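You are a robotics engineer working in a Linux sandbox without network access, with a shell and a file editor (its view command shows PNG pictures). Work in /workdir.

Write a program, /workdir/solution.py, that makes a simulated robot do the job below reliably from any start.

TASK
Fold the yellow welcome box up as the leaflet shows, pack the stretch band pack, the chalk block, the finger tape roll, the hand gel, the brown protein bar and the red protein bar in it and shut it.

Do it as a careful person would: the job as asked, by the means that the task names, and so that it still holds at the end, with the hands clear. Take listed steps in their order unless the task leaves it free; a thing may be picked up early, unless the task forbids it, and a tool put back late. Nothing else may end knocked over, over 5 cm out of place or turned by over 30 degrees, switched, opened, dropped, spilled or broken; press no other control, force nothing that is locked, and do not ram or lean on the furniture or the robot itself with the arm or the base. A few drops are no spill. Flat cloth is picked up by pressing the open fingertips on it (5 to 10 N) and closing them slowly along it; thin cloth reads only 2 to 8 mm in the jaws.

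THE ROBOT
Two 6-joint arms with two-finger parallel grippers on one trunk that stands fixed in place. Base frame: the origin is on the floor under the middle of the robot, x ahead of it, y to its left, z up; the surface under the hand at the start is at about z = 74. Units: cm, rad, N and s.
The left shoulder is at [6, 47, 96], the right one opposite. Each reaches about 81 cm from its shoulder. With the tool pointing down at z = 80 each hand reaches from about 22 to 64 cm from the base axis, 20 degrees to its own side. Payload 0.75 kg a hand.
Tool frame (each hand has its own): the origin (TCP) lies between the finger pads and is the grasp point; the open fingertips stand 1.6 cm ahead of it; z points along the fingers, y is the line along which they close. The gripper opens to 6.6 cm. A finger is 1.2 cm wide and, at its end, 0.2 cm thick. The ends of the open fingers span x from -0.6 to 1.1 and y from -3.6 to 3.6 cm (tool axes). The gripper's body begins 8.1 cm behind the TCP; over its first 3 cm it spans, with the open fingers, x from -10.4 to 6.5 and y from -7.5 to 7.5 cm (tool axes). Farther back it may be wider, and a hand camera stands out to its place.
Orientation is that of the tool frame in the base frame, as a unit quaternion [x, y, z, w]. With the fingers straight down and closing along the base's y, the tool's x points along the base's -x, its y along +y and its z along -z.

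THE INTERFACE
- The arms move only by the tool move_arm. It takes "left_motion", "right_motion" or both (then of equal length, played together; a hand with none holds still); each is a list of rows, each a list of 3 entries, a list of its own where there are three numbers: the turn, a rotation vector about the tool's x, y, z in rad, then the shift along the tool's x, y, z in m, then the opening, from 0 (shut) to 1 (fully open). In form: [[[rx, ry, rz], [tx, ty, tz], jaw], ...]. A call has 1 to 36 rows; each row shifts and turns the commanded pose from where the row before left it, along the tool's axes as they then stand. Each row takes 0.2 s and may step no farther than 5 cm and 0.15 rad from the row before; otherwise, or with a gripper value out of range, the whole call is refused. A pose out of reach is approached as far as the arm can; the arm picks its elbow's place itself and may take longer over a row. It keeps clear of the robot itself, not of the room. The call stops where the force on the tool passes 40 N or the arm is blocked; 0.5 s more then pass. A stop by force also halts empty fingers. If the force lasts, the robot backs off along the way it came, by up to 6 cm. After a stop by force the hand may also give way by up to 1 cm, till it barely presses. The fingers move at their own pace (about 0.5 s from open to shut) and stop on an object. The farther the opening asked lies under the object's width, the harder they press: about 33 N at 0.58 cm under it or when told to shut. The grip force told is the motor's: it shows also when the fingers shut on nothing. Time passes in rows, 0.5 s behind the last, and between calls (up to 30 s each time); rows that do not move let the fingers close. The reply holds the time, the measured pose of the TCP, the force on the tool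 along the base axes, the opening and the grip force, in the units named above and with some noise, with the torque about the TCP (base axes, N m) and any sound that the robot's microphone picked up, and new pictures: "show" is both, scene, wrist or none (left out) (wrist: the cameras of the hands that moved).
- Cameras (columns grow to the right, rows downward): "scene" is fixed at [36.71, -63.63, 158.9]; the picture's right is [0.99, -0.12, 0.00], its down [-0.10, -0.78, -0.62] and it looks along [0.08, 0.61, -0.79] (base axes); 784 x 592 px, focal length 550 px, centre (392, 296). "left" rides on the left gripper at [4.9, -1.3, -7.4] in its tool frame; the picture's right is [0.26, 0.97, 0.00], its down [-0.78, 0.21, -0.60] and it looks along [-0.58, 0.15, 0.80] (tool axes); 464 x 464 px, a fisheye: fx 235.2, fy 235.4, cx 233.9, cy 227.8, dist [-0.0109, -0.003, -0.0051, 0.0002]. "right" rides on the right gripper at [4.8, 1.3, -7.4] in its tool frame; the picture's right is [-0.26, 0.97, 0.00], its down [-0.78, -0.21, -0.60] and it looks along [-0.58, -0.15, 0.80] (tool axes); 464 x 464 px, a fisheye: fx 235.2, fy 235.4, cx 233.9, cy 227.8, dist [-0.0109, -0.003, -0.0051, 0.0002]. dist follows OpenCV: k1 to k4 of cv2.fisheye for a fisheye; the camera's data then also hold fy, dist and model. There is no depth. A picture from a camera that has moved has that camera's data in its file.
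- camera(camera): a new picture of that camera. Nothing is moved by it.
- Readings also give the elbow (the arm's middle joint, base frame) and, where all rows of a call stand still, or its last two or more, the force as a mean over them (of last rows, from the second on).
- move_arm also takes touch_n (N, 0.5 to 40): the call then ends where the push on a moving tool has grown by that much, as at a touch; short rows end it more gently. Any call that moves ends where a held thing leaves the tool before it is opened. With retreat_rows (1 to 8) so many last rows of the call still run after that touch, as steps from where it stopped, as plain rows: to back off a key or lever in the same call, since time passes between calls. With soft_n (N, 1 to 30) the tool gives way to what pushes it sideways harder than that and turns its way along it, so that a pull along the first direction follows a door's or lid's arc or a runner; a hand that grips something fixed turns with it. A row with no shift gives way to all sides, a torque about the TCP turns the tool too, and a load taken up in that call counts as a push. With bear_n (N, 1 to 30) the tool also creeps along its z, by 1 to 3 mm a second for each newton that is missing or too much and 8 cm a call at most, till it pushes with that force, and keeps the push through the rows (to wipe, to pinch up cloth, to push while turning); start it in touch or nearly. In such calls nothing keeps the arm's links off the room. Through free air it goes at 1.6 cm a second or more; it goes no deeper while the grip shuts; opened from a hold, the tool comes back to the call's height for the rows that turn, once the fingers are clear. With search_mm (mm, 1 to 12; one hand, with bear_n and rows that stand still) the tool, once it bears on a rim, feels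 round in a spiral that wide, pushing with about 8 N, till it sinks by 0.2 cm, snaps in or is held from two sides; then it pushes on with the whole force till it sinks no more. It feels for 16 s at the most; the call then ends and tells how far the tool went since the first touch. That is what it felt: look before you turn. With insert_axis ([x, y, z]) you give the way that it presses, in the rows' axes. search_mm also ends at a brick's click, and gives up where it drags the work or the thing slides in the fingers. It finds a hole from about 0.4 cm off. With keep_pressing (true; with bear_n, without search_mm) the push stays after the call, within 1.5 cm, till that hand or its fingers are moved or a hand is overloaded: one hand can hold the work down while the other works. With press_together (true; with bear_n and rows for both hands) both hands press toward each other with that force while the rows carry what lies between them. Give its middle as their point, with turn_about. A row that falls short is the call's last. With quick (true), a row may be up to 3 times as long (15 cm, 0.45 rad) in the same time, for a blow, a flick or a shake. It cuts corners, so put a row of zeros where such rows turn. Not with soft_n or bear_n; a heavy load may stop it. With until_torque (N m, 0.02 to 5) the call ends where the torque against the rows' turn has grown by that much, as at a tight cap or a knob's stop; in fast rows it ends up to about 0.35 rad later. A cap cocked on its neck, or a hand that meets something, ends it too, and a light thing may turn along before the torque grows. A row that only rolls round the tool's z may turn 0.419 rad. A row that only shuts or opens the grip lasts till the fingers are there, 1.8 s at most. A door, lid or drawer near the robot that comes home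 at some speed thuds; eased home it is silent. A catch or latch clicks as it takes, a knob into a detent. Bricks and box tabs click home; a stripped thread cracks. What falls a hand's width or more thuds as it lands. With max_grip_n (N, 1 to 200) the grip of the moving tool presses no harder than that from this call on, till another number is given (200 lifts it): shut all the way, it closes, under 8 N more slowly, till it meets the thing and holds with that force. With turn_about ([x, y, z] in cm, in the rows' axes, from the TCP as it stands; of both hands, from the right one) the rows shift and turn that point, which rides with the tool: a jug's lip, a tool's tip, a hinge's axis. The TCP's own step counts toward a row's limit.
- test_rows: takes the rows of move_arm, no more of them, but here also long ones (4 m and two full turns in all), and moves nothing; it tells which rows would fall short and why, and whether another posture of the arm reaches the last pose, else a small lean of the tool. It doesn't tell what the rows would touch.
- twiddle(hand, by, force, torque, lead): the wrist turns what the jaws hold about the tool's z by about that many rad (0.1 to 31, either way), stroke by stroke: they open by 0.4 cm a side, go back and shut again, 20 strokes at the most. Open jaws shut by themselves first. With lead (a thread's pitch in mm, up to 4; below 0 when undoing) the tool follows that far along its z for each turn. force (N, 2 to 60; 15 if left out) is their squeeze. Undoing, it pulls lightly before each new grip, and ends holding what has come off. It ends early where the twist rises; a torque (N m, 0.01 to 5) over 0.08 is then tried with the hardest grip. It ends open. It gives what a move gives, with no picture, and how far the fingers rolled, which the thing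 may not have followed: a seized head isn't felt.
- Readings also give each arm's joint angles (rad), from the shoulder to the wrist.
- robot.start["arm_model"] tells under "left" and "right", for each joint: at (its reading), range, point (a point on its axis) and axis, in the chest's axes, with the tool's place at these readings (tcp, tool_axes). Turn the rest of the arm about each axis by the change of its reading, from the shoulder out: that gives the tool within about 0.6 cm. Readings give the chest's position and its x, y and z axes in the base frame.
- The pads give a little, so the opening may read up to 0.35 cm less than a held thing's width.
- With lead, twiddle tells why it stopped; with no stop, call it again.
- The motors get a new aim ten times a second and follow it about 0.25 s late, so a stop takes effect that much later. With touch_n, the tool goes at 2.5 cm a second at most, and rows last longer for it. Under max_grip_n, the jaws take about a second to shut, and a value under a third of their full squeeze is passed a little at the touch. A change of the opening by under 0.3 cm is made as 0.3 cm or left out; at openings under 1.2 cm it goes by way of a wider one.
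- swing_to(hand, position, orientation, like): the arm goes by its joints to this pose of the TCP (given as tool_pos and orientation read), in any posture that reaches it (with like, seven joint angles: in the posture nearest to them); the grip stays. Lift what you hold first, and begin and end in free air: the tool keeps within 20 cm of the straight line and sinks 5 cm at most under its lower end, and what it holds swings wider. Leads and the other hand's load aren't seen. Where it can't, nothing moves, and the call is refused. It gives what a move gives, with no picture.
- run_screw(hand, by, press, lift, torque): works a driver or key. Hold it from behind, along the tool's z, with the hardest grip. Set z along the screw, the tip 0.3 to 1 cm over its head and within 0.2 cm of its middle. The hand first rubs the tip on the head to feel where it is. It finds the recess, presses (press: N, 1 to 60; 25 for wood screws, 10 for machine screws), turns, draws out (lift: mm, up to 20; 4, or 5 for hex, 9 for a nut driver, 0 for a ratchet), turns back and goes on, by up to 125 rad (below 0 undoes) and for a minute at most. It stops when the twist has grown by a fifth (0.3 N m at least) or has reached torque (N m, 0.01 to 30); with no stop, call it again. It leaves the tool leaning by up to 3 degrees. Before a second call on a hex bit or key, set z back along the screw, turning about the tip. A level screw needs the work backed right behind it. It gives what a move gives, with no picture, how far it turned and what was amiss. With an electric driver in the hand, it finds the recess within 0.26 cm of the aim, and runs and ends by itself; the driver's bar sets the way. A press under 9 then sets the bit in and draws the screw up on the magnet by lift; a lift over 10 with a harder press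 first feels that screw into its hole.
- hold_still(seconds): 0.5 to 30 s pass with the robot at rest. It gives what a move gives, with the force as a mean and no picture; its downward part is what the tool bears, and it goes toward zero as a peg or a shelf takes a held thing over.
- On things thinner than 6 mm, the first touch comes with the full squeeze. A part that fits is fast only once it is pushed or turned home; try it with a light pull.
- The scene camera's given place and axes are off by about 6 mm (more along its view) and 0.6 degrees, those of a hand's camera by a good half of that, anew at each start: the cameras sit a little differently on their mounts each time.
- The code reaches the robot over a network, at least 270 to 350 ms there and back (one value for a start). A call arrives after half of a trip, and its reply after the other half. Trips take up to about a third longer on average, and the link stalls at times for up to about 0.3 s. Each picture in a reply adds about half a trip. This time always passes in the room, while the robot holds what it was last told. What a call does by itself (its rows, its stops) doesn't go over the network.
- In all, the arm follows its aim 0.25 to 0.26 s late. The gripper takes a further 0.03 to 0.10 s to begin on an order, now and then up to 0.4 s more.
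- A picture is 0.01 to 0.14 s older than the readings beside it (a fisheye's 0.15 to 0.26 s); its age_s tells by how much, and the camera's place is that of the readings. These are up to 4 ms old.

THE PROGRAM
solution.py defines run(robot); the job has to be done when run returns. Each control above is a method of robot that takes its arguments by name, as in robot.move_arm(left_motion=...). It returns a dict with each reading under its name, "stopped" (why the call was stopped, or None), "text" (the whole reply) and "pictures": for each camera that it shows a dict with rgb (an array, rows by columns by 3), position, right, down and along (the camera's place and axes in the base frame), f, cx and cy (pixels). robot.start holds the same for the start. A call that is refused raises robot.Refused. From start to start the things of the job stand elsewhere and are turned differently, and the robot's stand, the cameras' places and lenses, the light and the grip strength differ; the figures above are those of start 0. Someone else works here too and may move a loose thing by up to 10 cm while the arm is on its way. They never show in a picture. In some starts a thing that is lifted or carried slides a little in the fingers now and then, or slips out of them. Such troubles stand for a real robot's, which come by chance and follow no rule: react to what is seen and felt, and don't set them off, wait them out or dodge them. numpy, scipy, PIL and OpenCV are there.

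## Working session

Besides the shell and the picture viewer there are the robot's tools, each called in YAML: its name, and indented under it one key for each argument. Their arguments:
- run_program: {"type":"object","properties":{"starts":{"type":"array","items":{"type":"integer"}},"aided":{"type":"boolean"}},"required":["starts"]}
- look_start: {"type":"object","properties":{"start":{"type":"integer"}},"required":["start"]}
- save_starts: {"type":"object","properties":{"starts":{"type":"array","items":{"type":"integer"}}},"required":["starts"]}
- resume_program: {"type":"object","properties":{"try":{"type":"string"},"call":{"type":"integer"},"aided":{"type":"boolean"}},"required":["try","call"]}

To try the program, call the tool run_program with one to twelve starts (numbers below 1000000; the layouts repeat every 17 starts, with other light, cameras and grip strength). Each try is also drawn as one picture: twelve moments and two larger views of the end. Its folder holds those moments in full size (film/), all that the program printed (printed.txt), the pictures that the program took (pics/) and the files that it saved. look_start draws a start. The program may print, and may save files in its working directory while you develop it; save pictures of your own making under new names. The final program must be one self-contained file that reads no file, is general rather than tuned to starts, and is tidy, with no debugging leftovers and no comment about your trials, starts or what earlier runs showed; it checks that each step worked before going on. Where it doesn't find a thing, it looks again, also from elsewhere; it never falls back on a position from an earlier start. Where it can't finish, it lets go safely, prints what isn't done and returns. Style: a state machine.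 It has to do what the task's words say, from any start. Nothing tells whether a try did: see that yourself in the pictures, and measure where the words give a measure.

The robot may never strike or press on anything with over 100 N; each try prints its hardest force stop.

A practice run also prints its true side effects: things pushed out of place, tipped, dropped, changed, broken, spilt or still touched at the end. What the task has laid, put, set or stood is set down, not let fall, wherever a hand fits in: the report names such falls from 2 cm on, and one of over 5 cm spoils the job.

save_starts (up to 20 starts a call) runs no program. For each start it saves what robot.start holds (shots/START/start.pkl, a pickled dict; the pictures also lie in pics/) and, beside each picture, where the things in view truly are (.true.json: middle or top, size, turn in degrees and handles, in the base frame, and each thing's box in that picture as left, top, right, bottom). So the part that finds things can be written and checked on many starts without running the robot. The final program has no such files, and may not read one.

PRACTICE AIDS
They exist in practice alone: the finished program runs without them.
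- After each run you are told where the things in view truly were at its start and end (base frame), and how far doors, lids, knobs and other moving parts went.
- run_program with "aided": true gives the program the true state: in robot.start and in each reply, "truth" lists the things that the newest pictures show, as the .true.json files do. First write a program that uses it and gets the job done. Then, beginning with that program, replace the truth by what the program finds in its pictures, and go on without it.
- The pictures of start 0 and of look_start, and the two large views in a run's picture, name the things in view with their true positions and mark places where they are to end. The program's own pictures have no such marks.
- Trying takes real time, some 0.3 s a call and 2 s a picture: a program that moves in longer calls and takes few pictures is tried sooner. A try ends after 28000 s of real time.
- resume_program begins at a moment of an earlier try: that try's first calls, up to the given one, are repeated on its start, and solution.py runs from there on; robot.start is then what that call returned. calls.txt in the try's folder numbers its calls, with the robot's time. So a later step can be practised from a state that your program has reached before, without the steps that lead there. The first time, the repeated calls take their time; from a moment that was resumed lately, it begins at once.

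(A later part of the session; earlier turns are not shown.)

View /workdir/runs/128_start193/film.png

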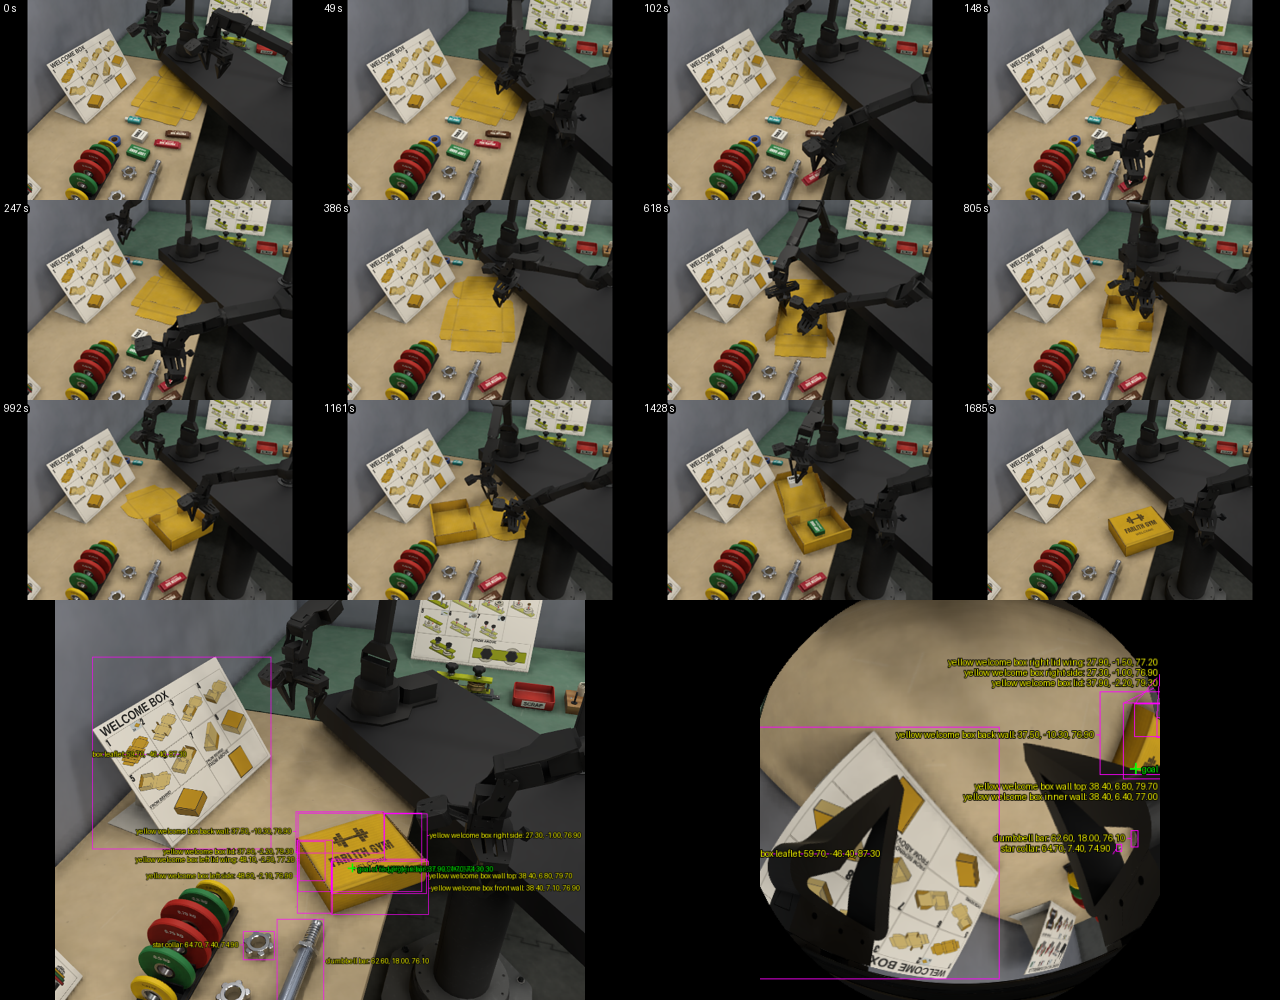

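View /workdir/runs/128_start202/film.png

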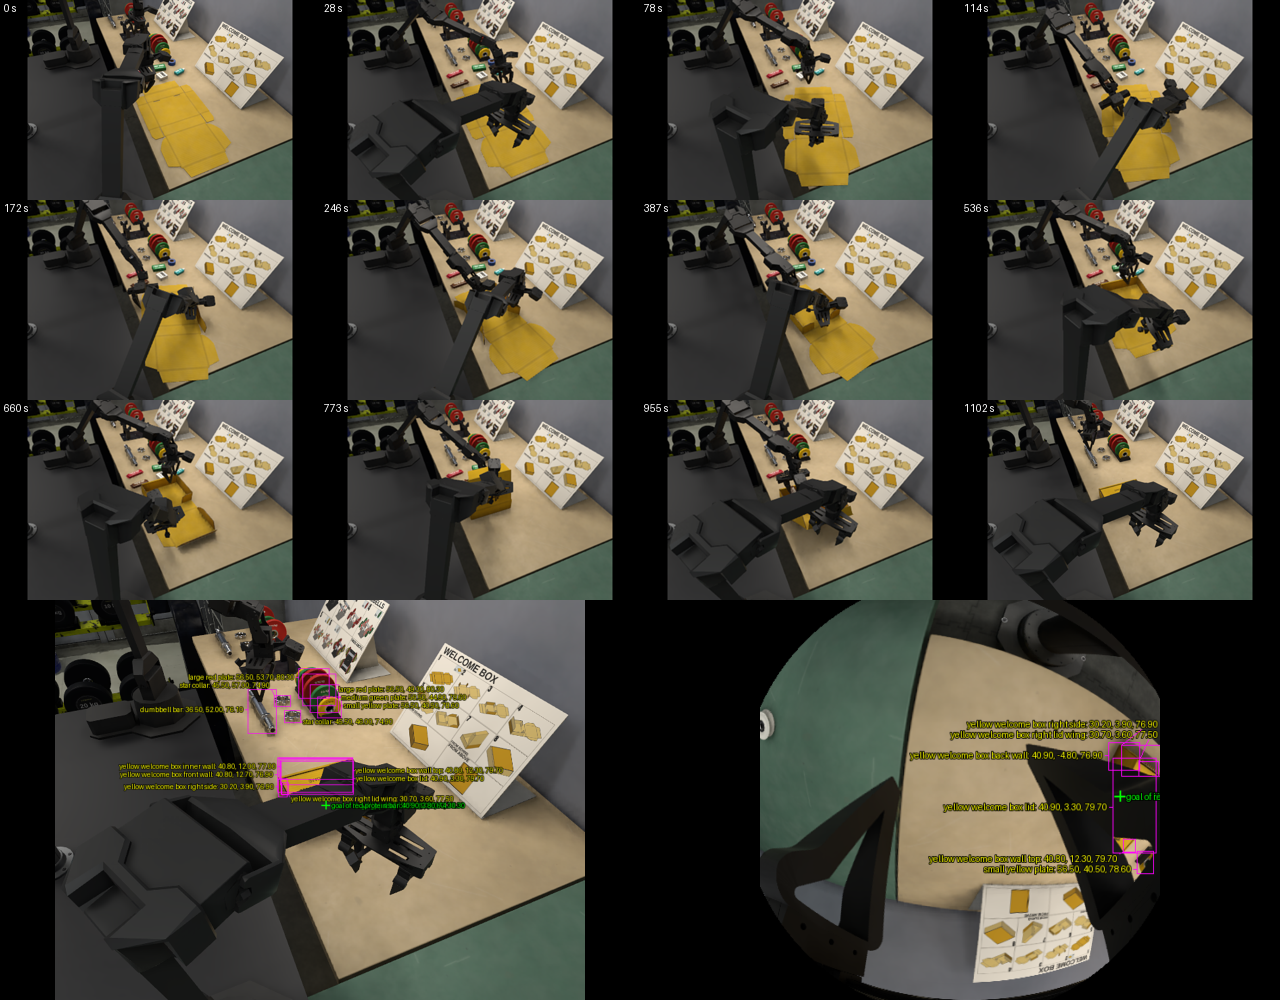

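```bash
cd /workdir && ls runs/128_start202 && ls runs/128_start202/film && ls runs/128_start202/pics | wc -l && cat runs/128_start202/printed.txt && grep -n -i "stop" runs/128_start202/calls.txt | head; grep -n -i "stop" runs/128_start198/calls.txt | head; grep -n -i "stop" runs/128_start193/calls.txt | head
```

```text
calls.txt
film
film.png
pics
printed.txt
solution.py
00_0s.png
01_28s.png
02_78s.png
03_114s.png
04_172s.png
05_246s.png
06_387s.png
07_536s.png
08_660s.png
09_773s.png
10_955s.png
11_1102s.png
180
pack: an arm was stopped
The box is folded, packed and shut.
```

```bash
cd /workdir && ls runs/128_start202/pics | grep png | tail -24 | tr '\n' ' '; echo; tail -50 runs/128_start202/calls.txt | cut -c1-160; sed -n '/^class Job/,$p' solution.py | head -150
```

```text
420_left.png 423_left.png 427_left.png 432_left.png 439_left.png 441_left.png 443_left.png 446_left.png 452_left.png 459_left.png 461_left.png 463_left.png 466_left.png 478_left.png 480_left.png 483_left.png 485_left.png 487_left.png 490_left.png 495_left.png 502_left.png 504_left.png 506_left.png 523_left.png 
418 991.7 s move_arm
419 992.7 s swing_to
420 994.0 s move_arm
421 997.6 s move_arm
422 998.6 s move_arm
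423 1002.1 s move_arm
424 1003.1 s move_arm
425 1005.3 s move_arm
426 1006.3 s move_arm
427 1008.3 s move_arm
428 1009.3 s move_arm
429 1012.2 s move_arm
430 1013.2 s move_arm
431 1014.8 s move_arm
432 1015.9 s move_arm
433 1016.9 s move_arm
434 1018.5 s move_arm
435 1019.5 s move_arm
436 1022.1 s move_arm
437 1026.5 s move_arm
438 1027.5 s move_arm
439 1029.0 s move_arm
440 1030.0 s move_arm
441 1031.0 s move_arm
442 1032.4 s move_arm
443 1033.8 s move_arm
444 1035.7 s move_arm
445 1036.7 s move_arm
446 1040.1 s move_arm
447 1041.1 s move_arm
448 1045.0 s move_arm
449 1046.1 s move_arm
450 1048.3 s move_arm
451 1052.0 s move_arm
452 1058.9 s move_arm
453 1063.3 s move_arm
454 1065.3 s move_arm
455 1067.6 s move_arm
456 1069.0 s move_arm
457 1074.4 s move_arm
458 1076.0 s move_arm
459 1078.8 s move_arm
460 1079.9 s move_arm
461 1082.5 s move_arm
462 1083.9 s move_arm
463 1089.7 s hold_still
464 1092.5 s move_arm
465 1093.6 s move_arm
466 1097.3 s move_arm
467 1101.5 s move_arm
class Job:
    """The state machine: each state does one step, checks it, and gives the state that follows."""

    def __init__(self, robot):
        self.robot = robot
        self.hands = Packer(robot)
        self.left, self.right = self.hands.left, self.hands.right
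        self.state = self.find_blank
        self.peaks = {'far side': 153, 'near side': 153, 'front': 100, 'tuck': 112, 'far wing': 155, 'near wing': 156}
        self.calibrated = self.locked = False
        self.unsure = None

    @property
    def folds(self):
        return self.hands.box.folds

    def run(self):
        in_a_row = in_all = 0
        while self.state:
            try:
                if in_a_row:
                    self.recover()
                self.state, in_a_row = self.state(), 0
            except (Setback, self.robot.Refused, ValueError, cv2.error) as trouble:
                in_a_row, in_all = in_a_row + 1, in_all + 1
                print(f'{self.state.__name__}: {trouble}')
                if in_a_row >= TRIES or in_all == SETBACKS:
                    self.state = None if self.state == self.give_up else self.give_up
                    in_a_row = TRIES - 2

    def let_go(self):
        hands = self.hands
        if hands.set_down:
            hands.rig.go(hands.set_down[0], Pose(jaw=0.0), rest=3)
            hands.put_down()
        for arm in sorted(hands.rig.arms, key=lambda arm: arm is hands.holder):
            if arm.jaw < 1 and arm.opening > 0.1:
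                hands.rig.go(arm, Pose(jaw=3.0), rest=2, max_grip_n=200)
            hands.lift(arm)

    def recover(self):
        """Get both hands clear and look afresh."""
        hands = self.hands
        self.let_go()
        hands.overviews.clear()
        hands.placed = None
        if self.calibrated and self.state != self.give_up:
            hands.survey(*(self.unsure or (hands.nearer(hands.box(0, 6)), 0, 2)))

    def go_to_station(self, name):
        """Bring the card to the place for a fold; gives the arm that makes it."""
        arm, place = self.hands.bench.stations[name]
        self.hands.place(place)
        return getattr(self, arm)

    def find_blank(self):
        hands = self.hands
        hands.seek_blank()
        hands.take_bench(min(BENCHES, key=lambda bench: apart(bench.own(hands.box.p), Bench.MIDDLE)))
        return self.calibrate

    def calibrate(self):
        try:
            self.hands.calibrate()
        except Setback:
            self.hands.seek_blank()
            raise
        self.calibrated = True
        return self.clear_bench if self.hands.bench.strips else self.crease_sides

    def clear_bench(self):
        """Put the things out of the card's way, in the reverse order of packing."""
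        hands = self.hands
        for thing in reversed(THINGS):
            if thing not in hands.waiting:
                hands.put_aside(thing, *hands.seek(thing))
                return self.clear_bench
        hands.overviews.clear()
        return self.fetch_blank

    def fetch_blank(self):
        """The arms' errors change with their posture, so they are measured again where the folding is done."""
        self.go_to_station('far side')
        self.hands.calibrate()
        return self.crease_sides

    def crease(self, name, alongs, panel, wanted, seen_from, **how):
        """Fold a flap and see that it stays folded far enough; if not, the next try takes it farther."""
        arm = self.go_to_station(name)
        self.unsure = (arm, *seen_from, [name])
        self.hands.fold_flap(arm, name, alongs, panel, self.peaks[name], **how)
        self.hands.survey(*self.unsure)
        if self.folds[name] < wanted:
            self.peaks[name] += min((wanted + 3 - self.folds[name]) * 1.3, 8) * (self.folds[name] > wanted - 25)
            raise Setback(f'the {name} springs back too far')
        self.unsure = None

    def crease_sides(self):
        """A side has to go far over, and that leaves its ears splayed outward."""
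        for name, u in (('far side', 4), ('near side', -4)):
            if self.folds[name] < 79:
                self.crease(name, [3, 5, 0], 'base', 79, (u, 0), press=6, dwell=10)
                self.hands.note_folds(dict.fromkeys(carried_by(name)[1:], EAR_SPLAY))
                return self.crease_sides
        return self.turn_ears

    def turn_ears(self):
        for name in self.hands.bench.stations:
            if name.endswith(' ear') and self.folds[name] < 80:
                arm = self.go_to_station(name)
                self.unsure = (arm, 0, 0, [name])
                self.hands.turn_ear(arm, name, 150)
                self.hands.locate(self.hands.view(arm), [name])
                if self.folds[name] < 80:
                    raise Setback(f'the {name} is not turned in')
                self.unsure = None
                return self.turn_ears
        return self.raise_front

    def raise_front(self):
        self.crease('front', [0, 2, -2], 'base', 25, (0, 8), slant=20)
        return self.roll_front

    def roll_front(self):
        if self.folds['front'] < 25:
            return self.raise_front
        if self.folds['front'] < 80:
            self.unsure = (self.left, 0, 6, ['front'], [dict(self.folds), ROLLED_UP, SPRUNG_OPEN, HALF_ROLLED])
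            if not self.hands.lies_near(self.hands.bench.stations['rim'][1], 3.5):
                self.go_to_station('rim')
            self.hands.roll_front(self.left)
            self.hands.survey(*self.unsure)
            if self.folds['front'] < 80:
                raise Setback('the front wall springs open again')
        return self.lock_front

    def lock_front(self):
        """The tabs click home in their slots; till they have, the rim is pressed and the wall squeezed."""
        hands = self.hands
        if self.folds['front'] < 80:
            return self.roll_front
        hands.note_folds(ROLLED_UP)
        for step in (hands.press_rim, hands.clamp_again, hands.press_rim):
            if hands.rig.clicks < 2:
                step(self.left)
        if hands.rig.clicks < 2:
            raise Setback('the front wall is not locked')
        self.locked, self.unsure = True, None
        return self.crease_lid_flaps
```

```bash
cd /workdir && cat > mont.py <<'EOF'
import sys, glob, os, cv2, numpy as np
run=sys.argv[1]; idx=[int(a) for a in sys.argv[3:]]
d=f'runs/{run}'
fs=sorted(glob.glob(d+'/pics/*.png'), key=lambda f:int(os.path.basename(f).split('_')[0]))
n=int(sys.argv[2])
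ims=[]
for f in fs[-n:]:
    im=cv2.resize(cv2.imread(f),(232,232)); cv2.putText(im,os.path.basename(f)[:-4],(3,14),0,0.5,(255,255,255),1); ims.append(im)
while len(ims)%6: ims.append(np.zeros_like(ims[0]))
cv2.imwrite('v/a.png',np.vstack([np.hstack(ims[i:i+6]) for i in range(0,len(ims),6)]))
EOF
python3 mont.py 128_start202 18; sed -n '/^class Job/,$p' solution.py | sed -n '150,300p'
```

```text
    def crease_lid_flaps(self):
        for name, alongs, wanted, seen_from, hold, dwell in (('tuck', [3, 5, 1], 55, (0, -26), 32, 3),
                                                             ('far wing', [-1.8, 0], 88, (3, -22), 28, 10),
                                                             ('near wing', [1.8, 0], 88, (-3, -22), 28, 10)):
            if self.folds[name] < wanted:
                self.crease(name, alongs, 'lid', wanted, seen_from, hold=hold, dwell=dwell)
                return self.crease_lid_flaps
        return self.raise_back

    def raise_back(self):
        hands = self.hands
        if self.folds['back'] < 12:
            hands.place(hands.bench.packing_place)
        self.unsure = (self.left, 0, 0, ['back'])
        hands.raise_back(self.right)
        hands.park(self.right)
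        hands.survey(*self.unsure)
        if self.folds['back'] < 25:
            raise Setback('the back wall does not stay up')
        self.unsure = None
        return self.pack

    def pack(self):
        hands = self.hands
        for thing in THINGS:
            if thing not in hands.packed:
                lying, views = hands.seek(thing)
                if hands.make_room(thing, lying):
                    lying, views = hands.seek(thing)
                arm = hands.nearer(lying.p)
                hands.carry(arm, thing, lying, hands.choose_grasp(arm, thing, lying, views))
                if not hands.is_packed(arm, thing):
                    raise Setback(f'the {thing.name} does not lie at its place in the box')
                hands.packed.append(thing)
                return self.pack
        return self.shut_lid

    def shut_lid(self):
        hands = self.hands
        self.unsure = (self.left, 0, 3, ['back', 'lid', 'back', 'lid'])
        if self.folds['lid'] < 5:
            hands.survey(self.left, 0, 2, ['back'])
        if self.folds['back'] + self.folds['lid'] < 160:
            hands.place(hands.bench.packing_place)
            hands.tuck_lid_in(self.left, self.right)
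        down = hands.press_lid(self.left)
        hands.rig.wait(5)
        hands.survey(*self.unsure)
        if not down or self.folds['back'] + self.folds['lid'] < 175:
            raise Setback('the lid does not stay shut')
        return self.finish

    def finish(self):
        self.hands.park_both()
        print('The box is folded, packed and shut.')

    def give_up(self):
        missing = [thing.name for thing in THINGS if thing not in self.hands.packed]
        print('Not done:', '; '.join(['the box is not folded up'] * (not self.locked)
                                     + [f'the {name} is not packed' for name in missing] + ['the lid is not shut']))
        self.hands.park_both()


def run(robot):
    Job(robot).run()
```

View /workdir/v/a.png

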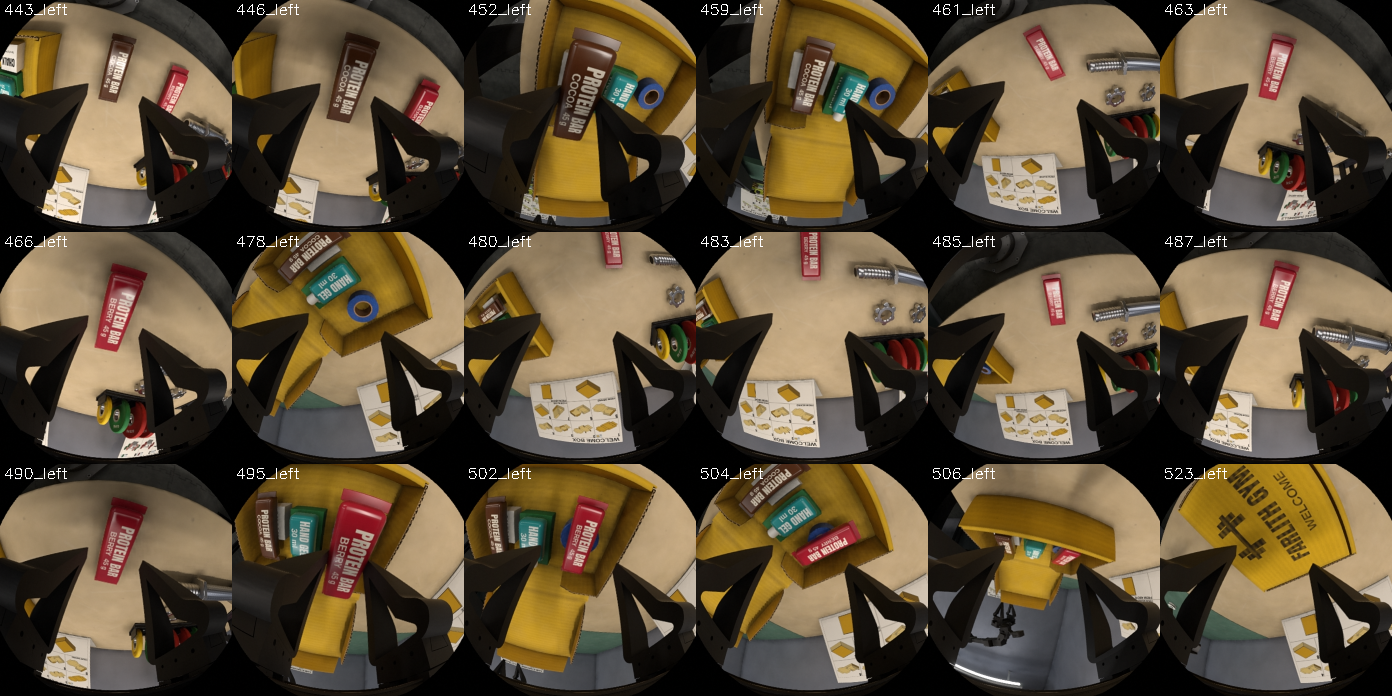

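```bash
cd /workdir && cat > mont2.py <<'EOF'
import sys, glob, os, cv2, numpy as np
ims=[]
for d in sorted(glob.glob(f'runs/{sys.argv[1]}_start*')):
    fs=sorted(glob.glob(d+'/pics/*.png'), key=lambda f:int(os.path.basename(f).split('_')[0]))
    for k in (-4,-1):
        im=cv2.resize(cv2.imread(fs[k]),(280,280)); cv2.putText(im,d.split('start')[1]+' '+os.path.basename(fs[k])[:-4],(3,14),0,0.5,(255,255,255),1); ims.append(im)
while len(ims)%6: ims.append(np.zeros_like(ims[0]))
cv2.imwrite('v/a.png',np.vstack([np.hstack(ims[i:i+6]) for i in range(0,len(ims),6)]))
EOF
python3 mont2.py 128; grep -n "was stopped" -B14 -A6 solution.py | head -90
```

```text
1069-        self.take_bench(SQUARE)
1070-
1071-    def take_bench(self, bench):
1072-        self.bench = self.left.bench = self.right.bench = bench
1073-
1074-    def other(self, arm):
1075-        return self.right if arm is self.left else self.left
1076-
1077-    def nearer(self, point):
1078-        """The arm for work at a point; the left one, on the box's open side, gets the middle."""
1079-        return self.left if point[1] > -7 else self.right
1080-
1081-    def move(self, ways, **options):
1082-        if not self.rig.move(ways, **options):
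1083:            raise Setback('an arm was stopped')
1084-
1085-    def go(self, arm, *way, **options):
1086-        self.move({arm: way}, **options)
1087-
1088-    def note_folds(self, folds):
1089-        self.box = self.box.folded(folds)
--
1352-
1353-        def cost(*values):
1354-            option, (k, lean, roll, bank) = values[:-4], values[-4:]
1355-            return dislike(*option) + uneases[option, k] + lean / 200 + 0.5 * (lean > 40) + abs(roll) / 500 + abs(bank) / 100
1356-        holds = candidates(other, product(likely, range(10, 48, 6), range(-90, 91, 30), (-15, 0, 15)),
1357-                           lambda *option: [hold(*option, force)], later or self.box)
1358-        values = choose(cost, works, holds)
1359-        option, grip = values[:-4], values[-4:]
1360-        self.travel(arm, above(poses(*option, count=6)[0], self.box))
1361-        self.travel(other, raised(hold(*grip), 0.8))
1362-        pressed = self.rig.go(other, hold(*grip), hold(*grip, force - 9), step=0.5, rest=1)
1363-        missing = np.clip(force - np.linalg.norm(other.force), -5, 10)
1364-        if not (pressed and self.rig.go(other, hold(*grip, force - 9 + missing))):
1365-            self.ease = min(self.ease + 2, 6)
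1366:            raise Setback('the holding hand was stopped')
1367-        self.holder = other
1368-        self.confirm(arm)
1369-        return option
1370-
1371-
1372-class Folder(Hands):
```

View /workdir/v/a.png

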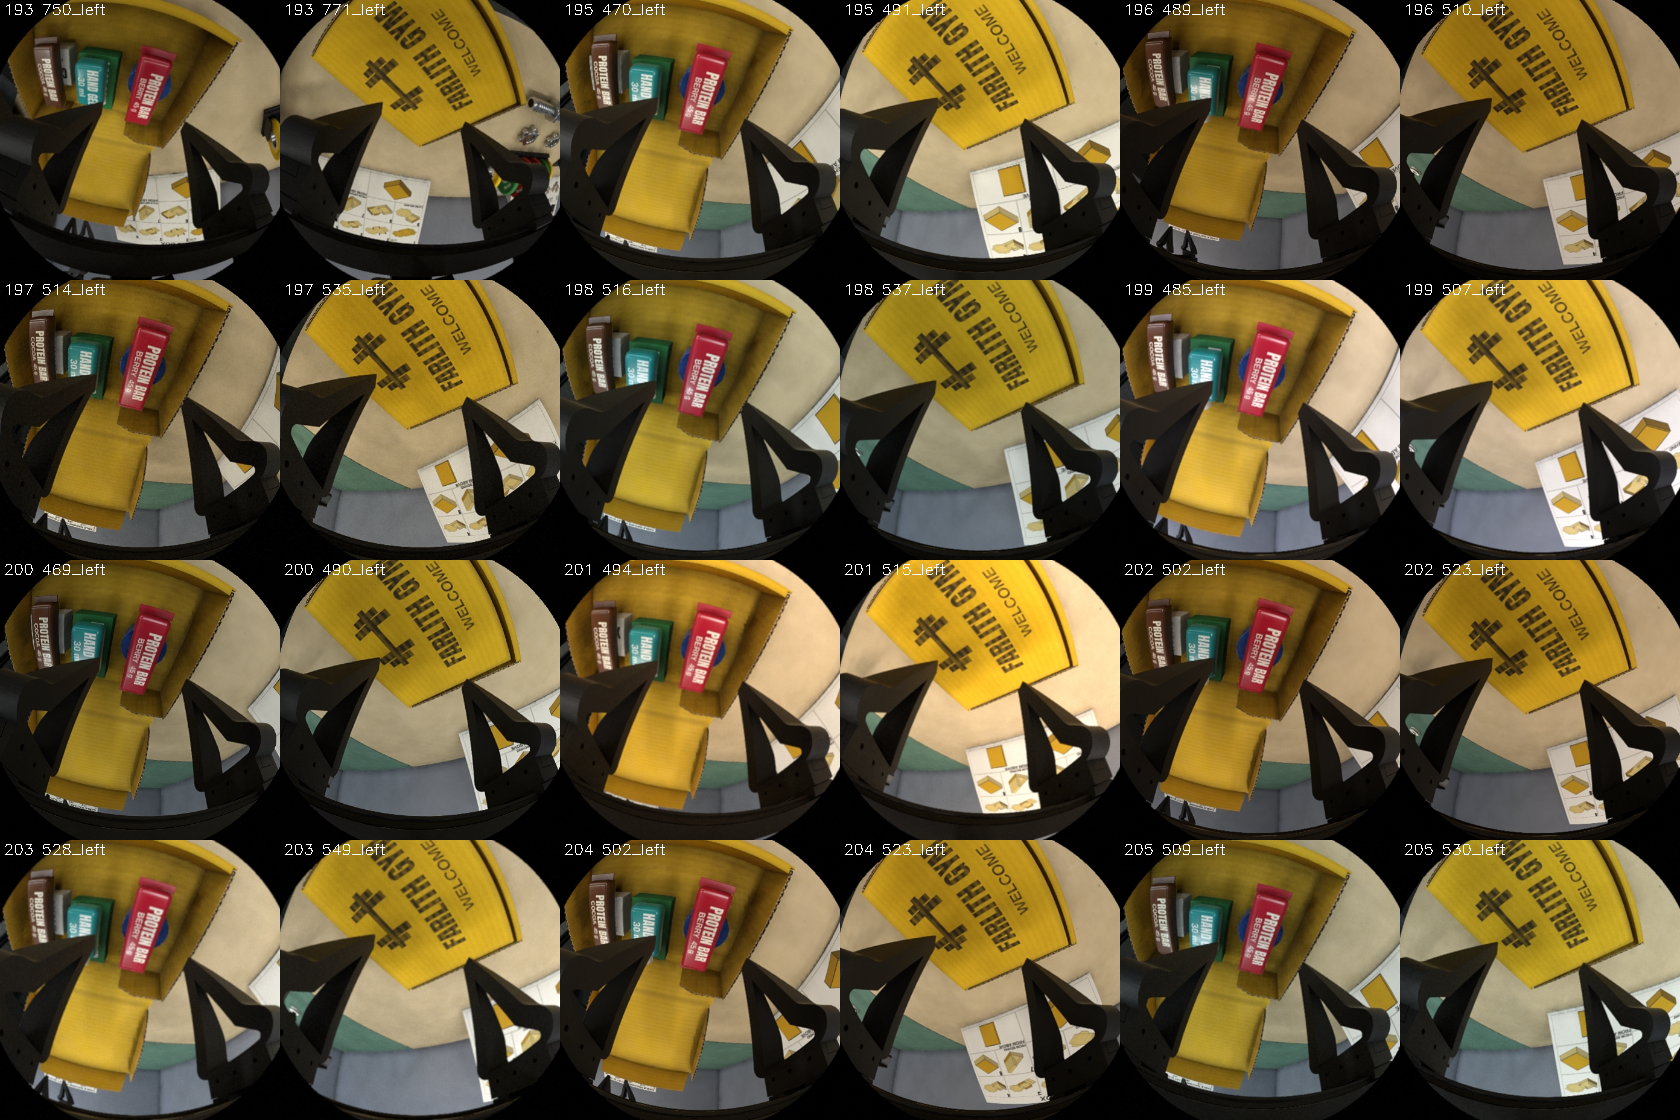

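```bash
cd /workdir && ls runs/128_start198/pics | grep png | sort -n | tail -62 | tr '\n' ' '; echo; awk 'NR>=395 && NR<=420' runs/128_start202/calls.txt | tr '\n' ';'; echo; sed -n '/^class Rig/,/^class /p' solution.py | sed -n 1,150p; ls v | head -50
```

```text
223_left.png 231_left.png 242_left.png 248_right.png 261_right.png 268_right.png 282_right.png 286_left.png 295_left.png 301_right.png 317_right.png 319_left.png 331_left.png 336_right.png 350_left.png 352_left.png 354_left.png 357_left.png 361_left.png 365_left.png 367_left.png 369_left.png 371_left.png 375_left.png 380_left.png 387_left.png 389_left.png 391_left.png 395_left.png 400_left.png 407_left.png 409_left.png 412_left.png 414_left.png 418_left.png 423_left.png 430_left.png 432_left.png 434_left.png 438_left.png 451_left.png 453_left.png 455_left.png 457_left.png 459_left.png 463_left.png 468_left.png 476_left.png 478_left.png 480_left.png 482_left.png 486_left.png 491_left.png 496_left.png 498_left.png 500_left.png 504_left.png 509_left.png 516_left.png 518_left.png 520_left.png 537_left.png 
395 954.8 s move_arm;396 955.8 s move_arm;397 957.2 s move_arm;398 958.2 s move_arm;399 959.3 s move_arm;400 960.7 s move_arm;401 961.9 s move_arm;402 964.1 s move_arm;403 965.1 s move_arm;404 968.5 s move_arm;405 969.5 s move_arm;406 973.4 s move_arm;407 974.4 s move_arm;408 976.0 s move_arm;409 977.1 s move_arm;410 978.1 s move_arm;411 979.7 s move_arm;412 980.7 s move_arm;413 983.3 s move_arm;414 985.8 s move_arm;415 987.4 s move_arm;416 988.8 s move_arm;417 990.4 s move_arm;418 991.7 s move_arm;419 992.7 s swing_to;420 994.0 s move_arm;
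class Rig:
    """Both arms behind one robot interface."""

    def __init__(self, robot):
        self.robot = robot
        self.reply = robot.start
        self.left, self.right = Arm('left', robot.start), Arm('right', robot.start)
        self.arms = (self.left, self.right)
        self.clicks = 0

    def take(self, reply):
        self.reply = reply
        self.clicks += str(reply.get('heard')).count('click')
        for arm in self.arms:
            arm.read(reply)
        return reply

    def swing(self, arm, R, p, q=None):
        """Go to a pose by the joints; after this the commanded pose is known exactly."""
        q = arm.kin.inverse(R, p, arm.q_now if q is None else q)[0] - arm.offset
        R, p = arm.kin.forward(q)
        self.take(self.robot.swing_to(hand=arm.name, position=[float(c) for c in p],
                                      orientation=Rotation.from_matrix(R).as_quat().tolist(),
                                      like=np.insert(q, 2, 0.0).tolist()))
        arm.command, arm.lost = (R, p), False
        arm.sense = np.sign(q + arm.offset - arm.q)
        arm.rebase()

    def move(self, ways, step=3.5, turn=0.12, rest=0, show=None, **options):
        """Run {arm: waypoints} together. Returns False if the robot stopped the motion."""
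        plans = {arm: arm.rows(way, step, turn) for arm, way in ways.items()}
        length = max(len(rows) for rows in plans.values()) + rest
        for arm, rows in plans.items():
            rows += [[[0, 0, 0], [0, 0, 0], rows[-1][2]]] * (length - len(rows))
        for first in range(0, length, 36):
            call = {arm.name + '_motion': rows[first:first + 36] for arm, rows in plans.items()}
            if show and first + 36 >= length:
                call['show'] = show
            reply = self.take(self.robot.move_arm(**call, **options))
            if reply['stopped'] or 'out of reach' in reply['text']:
                for arm in self.arms if 'force' in str(reply['stopped']) else plans:
                    arm.command, arm.lost, arm.load = arm.told, True, np.zeros(6)
                    arm.rebase()
                return False
        return True

    def go(self, arm, *way, **options):
        return self.move({arm: way}, **options)

    def settle(self, arm, tolerance=0.12, tries=2):
        """Work off what is left of the position error, in free air."""
        R, p = arm.aim
        for _ in range(tries):
            if np.linalg.norm(arm.p - p) < tolerance:
                break
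            arm.rebase()
            self.go(arm, Pose(R, p))

    def wait(self, seconds):
        self.take(self.robot.hold_still(seconds=seconds))

    def picture(self, arm):
        self.go(arm, Pose(load=arm.load), show='wrist')
        return self.reply['pictures'][arm.name]


CARD = 0.3
U, V = np.array([1.0, 0.0, 0.0]), np.array([0.0, 1.0, 0.0])


class Panel:
a.png
b.png
f1.txt
f2.txt
feas_back_right.pkl
feas_fbe_right.pkl
feas_ffe_left.pkl
feas_ffe_right.pkl
feas_front_left.pkl
feas_fs_right.pkl
feas_fw_right.pkl
feas_nbe_right.pkl
feas_nfe_left.pkl
feas_ns_left.pkl
feas_ns_right.pkl
feas_nw_left.pkl
feas_nw_right.pkl
feas_roll_left.pkl
feas_tuck_left.pkl
feas_tuck_right.pkl
leaf.png
leaf6.png
r.png
sheet0.png
sheet1.png
sheet2.png
```

```bash
cd /workdir && sed -n '/    def carry/,/    def is_packed/p' solution.py; cat dbg.py | head -120
```

```text
    def carry_poses(self, thing, lying, goal, turn, flip, lean, righting, play, shift):
        """The poses at which a thing is taken and let go: at a goal on the table, or else at its place in the box."""
        return [grasp_pose(lying, turn, lean, min(thing.size[1] + play, FULL_OPENING), shift),
                grasp_pose(goal or slot_in(self.box, thing), flip, lean - righting, thing.size[1] + 0.6, shift)]

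    def choose_grasp(self, arm, thing, lying, views, goal=None):
        room, poses = Room(views, self.box, thing, lying), partial(self.carry_poses, thing, lying, goal)

        def dislike(turn, flip, lean, righting, play, shift):
            pick = poses(turn, flip, lean, righting, play, shift)[0]
            roll = 1 + level(pick.R[:, 0]) @ level(pick.p - arm.kin.shoulder)
            body = balls(arm, [pick])[0]
            fingers, hand = room.for_fingers(body[:FINGER_BALL_COUNT]), body[FINGER_BALL_COUNT:][:6]
            sunk = np.minimum(-room.for_hand(hand), TABLE + 9 - hand[:, 2] + hand[:, 3])
            lengthwise = abs(np.sin(np.radians(turn))) * (lying.misfit > 1.5)
            awkward = abs(lean - 10) / 40 + roll / 3 + (roll > 1.6) / 2 + flip / 360 + righting / 30
            insecure = abs(shift) / 2.5 + 2 * lengthwise - play * 1.4
            cramped = max(*sunk, 0) / 2 - min(*fingers, 0.5) / 2 - min(*fingers[:2], 0) * 2
            return awkward + insecure + cramped
        shifts = np.array([0, -0.2, 0.2, -0.39, 0.39]) * thing.size[0] if thing.symmetry == 180 else [0]
        rightings = (0, 12, 22) if goal else (0,)
        options = product(range(0, 360, thing.symmetry), (0, 180), range(-30, 36, 5), rightings, (1.5, 0.8), shifts)
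        leeway = max(0, -self.bench.elbow_room(np.r_[lying.p[:2], TABLE, 4][None]))
        return choose(dislike, candidates(arm, options, poses, self.box, leeway=leeway))

    def carry(self, arm, thing, lying, grasp, goal=None):
        def poses():
            return self.carry_poses(thing, lying, goal, *grasp)
        self.first_places.setdefault(thing, lying)
        self.travel(arm, above(poses()[0], self.box))
        seen = self.still_there(arm, thing, lying)
        if seen.misfit < lying.misfit * 2 + 1:
            twist = (seen.heading - lying.heading + thing.symmetry / 2) % thing.symmetry - thing.symmetry / 2
            lying = Lying(seen.p, lying.heading + twist * (thing.symmetry >= 90), lying.misfit)
        pick, put = poses()
        self.pick_up(arm, thing, lying, pick)
        if abs(arm.opening - thing.size[1]) > 0.6 or lying.p[2] not in self.supports(lying.p):
            self.lay_flat(arm, thing, min(lying.p[2] - self.supports(lying.p)[0], 2.5))
            raise Setback(f'the {thing.name} lay askew')
        self.travel(arm, above(put, self.box)._replace(jaw=0.0))
        view = self.view(arm)
        if abs(arm.opening - thing.size[1]) > 0.8:
            raise Setback(f'the {thing.name} has slipped out of the jaws')
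        if goal is None:
            self.locate(view)
        put = poses()[1]
        self.set_down = (arm, thing, put._replace(p=put.p - self.slide(arm, view, thing, pick, lying)))
        self.put_down()

    def still_there(self, arm, thing, lying):
        seen = self.seen_again(self.view(arm), thing, lying, max(lying.misfit * 2 + 3, 5.0 * (thing in self.last_held)))
        if seen is None:
            raise Setback(f'the {thing.name} has moved')
        return seen

    def pick_up(self, arm, thing, lying, pose):
        self.hover(arm, pose)
        self.still_there(arm, thing, lying)
        self.last_held.setdefault(thing, pose.p)
        for stage in (raised(pose, 0.7), pose):
            self.go(arm, stage, step=0.9)
            if arm.held_up > 0.65:
                raise Setback(f'a finger does not get down beside the {thing.name}')
        self.go(arm, Pose(jaw=0.0), rest=3, max_grip_n=thing.squeeze)
        self.set_down = (arm, thing, pose)
        if not thing.size[2] - 0.6 < arm.opening < thing.size[1] + 1.0:
            raise Setback(f'the jaws miss the {thing.name}')

    def lay_flat(self, arm, thing, hang):
        """Put a thing that hangs askew in the jaws back where it first lay; one that is held on edge is tipped over."""
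        on_edge = arm.opening < thing.size[1] - 0.6

        def poses(turn, bank):
            R, p, jaw, _ = grasp_pose(self.first_places[thing], turn, 0, FULL_OPENING)
            R = spin(R[:, 0], bank) @ R
            return [Pose(R, p + UP * (1.5 * on_edge + hang / 2) + level(R[:, 2]) * thing.size[1] / 2 * on_edge, jaw)]
        option = choose(lambda *option: (poses(*option)[0].R[:, 0] - poses(*option)[0].R[:, 2]) @ (U + V) / 2,
                        candidates(arm, product((0, 180), (-42, 42) if on_edge else (0,)), poses, self.box))
        pose = poses(*option)[0]._replace(jaw=0.0)
        self.go(arm, raised(above(Pose(*arm.aim, 0.0), self.box), hang))
        self.travel(arm, raised(above(pose, self.box), hang))
        self.set_down = (arm, thing, pose)
        self.put_down(FULL_OPENING)

    def slide(self, arm, view, thing, pick, lying):
        """How far a held thing has slid along the jaws."""
        held = arm.p + arm.R @ ((lying.p - pick.p) @ pick.R)
        along = level(arm.R[:, 0])
        for seen in patches(view, thing, held[2], 0.8)[:1]:
            if 0.8 < np.linalg.norm(seen.p - held) < 3:
                return along * ((seen.p - held) @ along)
        return np.zeros(3)

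    def hover(self, arm, pose):
        self.go(arm, above(pose, self.box), above(pose, self.box, 0.4))
        self.rig.settle(arm)

    def put_down(self, play=0.7):
        """Set what the jaws hold down at the place meant for it, and let go."""
        arm, thing, pose = self.set_down
        pose = pose._replace(jaw=0.0)
        if arm.opening > 1 and np.linalg.norm(arm.p - pose.p) > 1:
            if apart(arm.p, pose.p) > 4 or arm.lost:
                self.travel(arm, above(pose, self.box))
            self.hover(arm, pose)
            self.go(arm, pose, step=0.9)
        self.set_down, self.last_held[thing] = None, arm.p
        self.rig.go(arm, Pose(jaw=min(arm.opening + play, FULL_OPENING)), rest=1)
        self.rig.go(arm, above(Pose(*arm.aim), self.box), Pose(jaw=FULL_OPENING), step=2, max_grip_n=200)

    def is_packed(self, arm, thing):cat: dbg.py: No such file or directory
```

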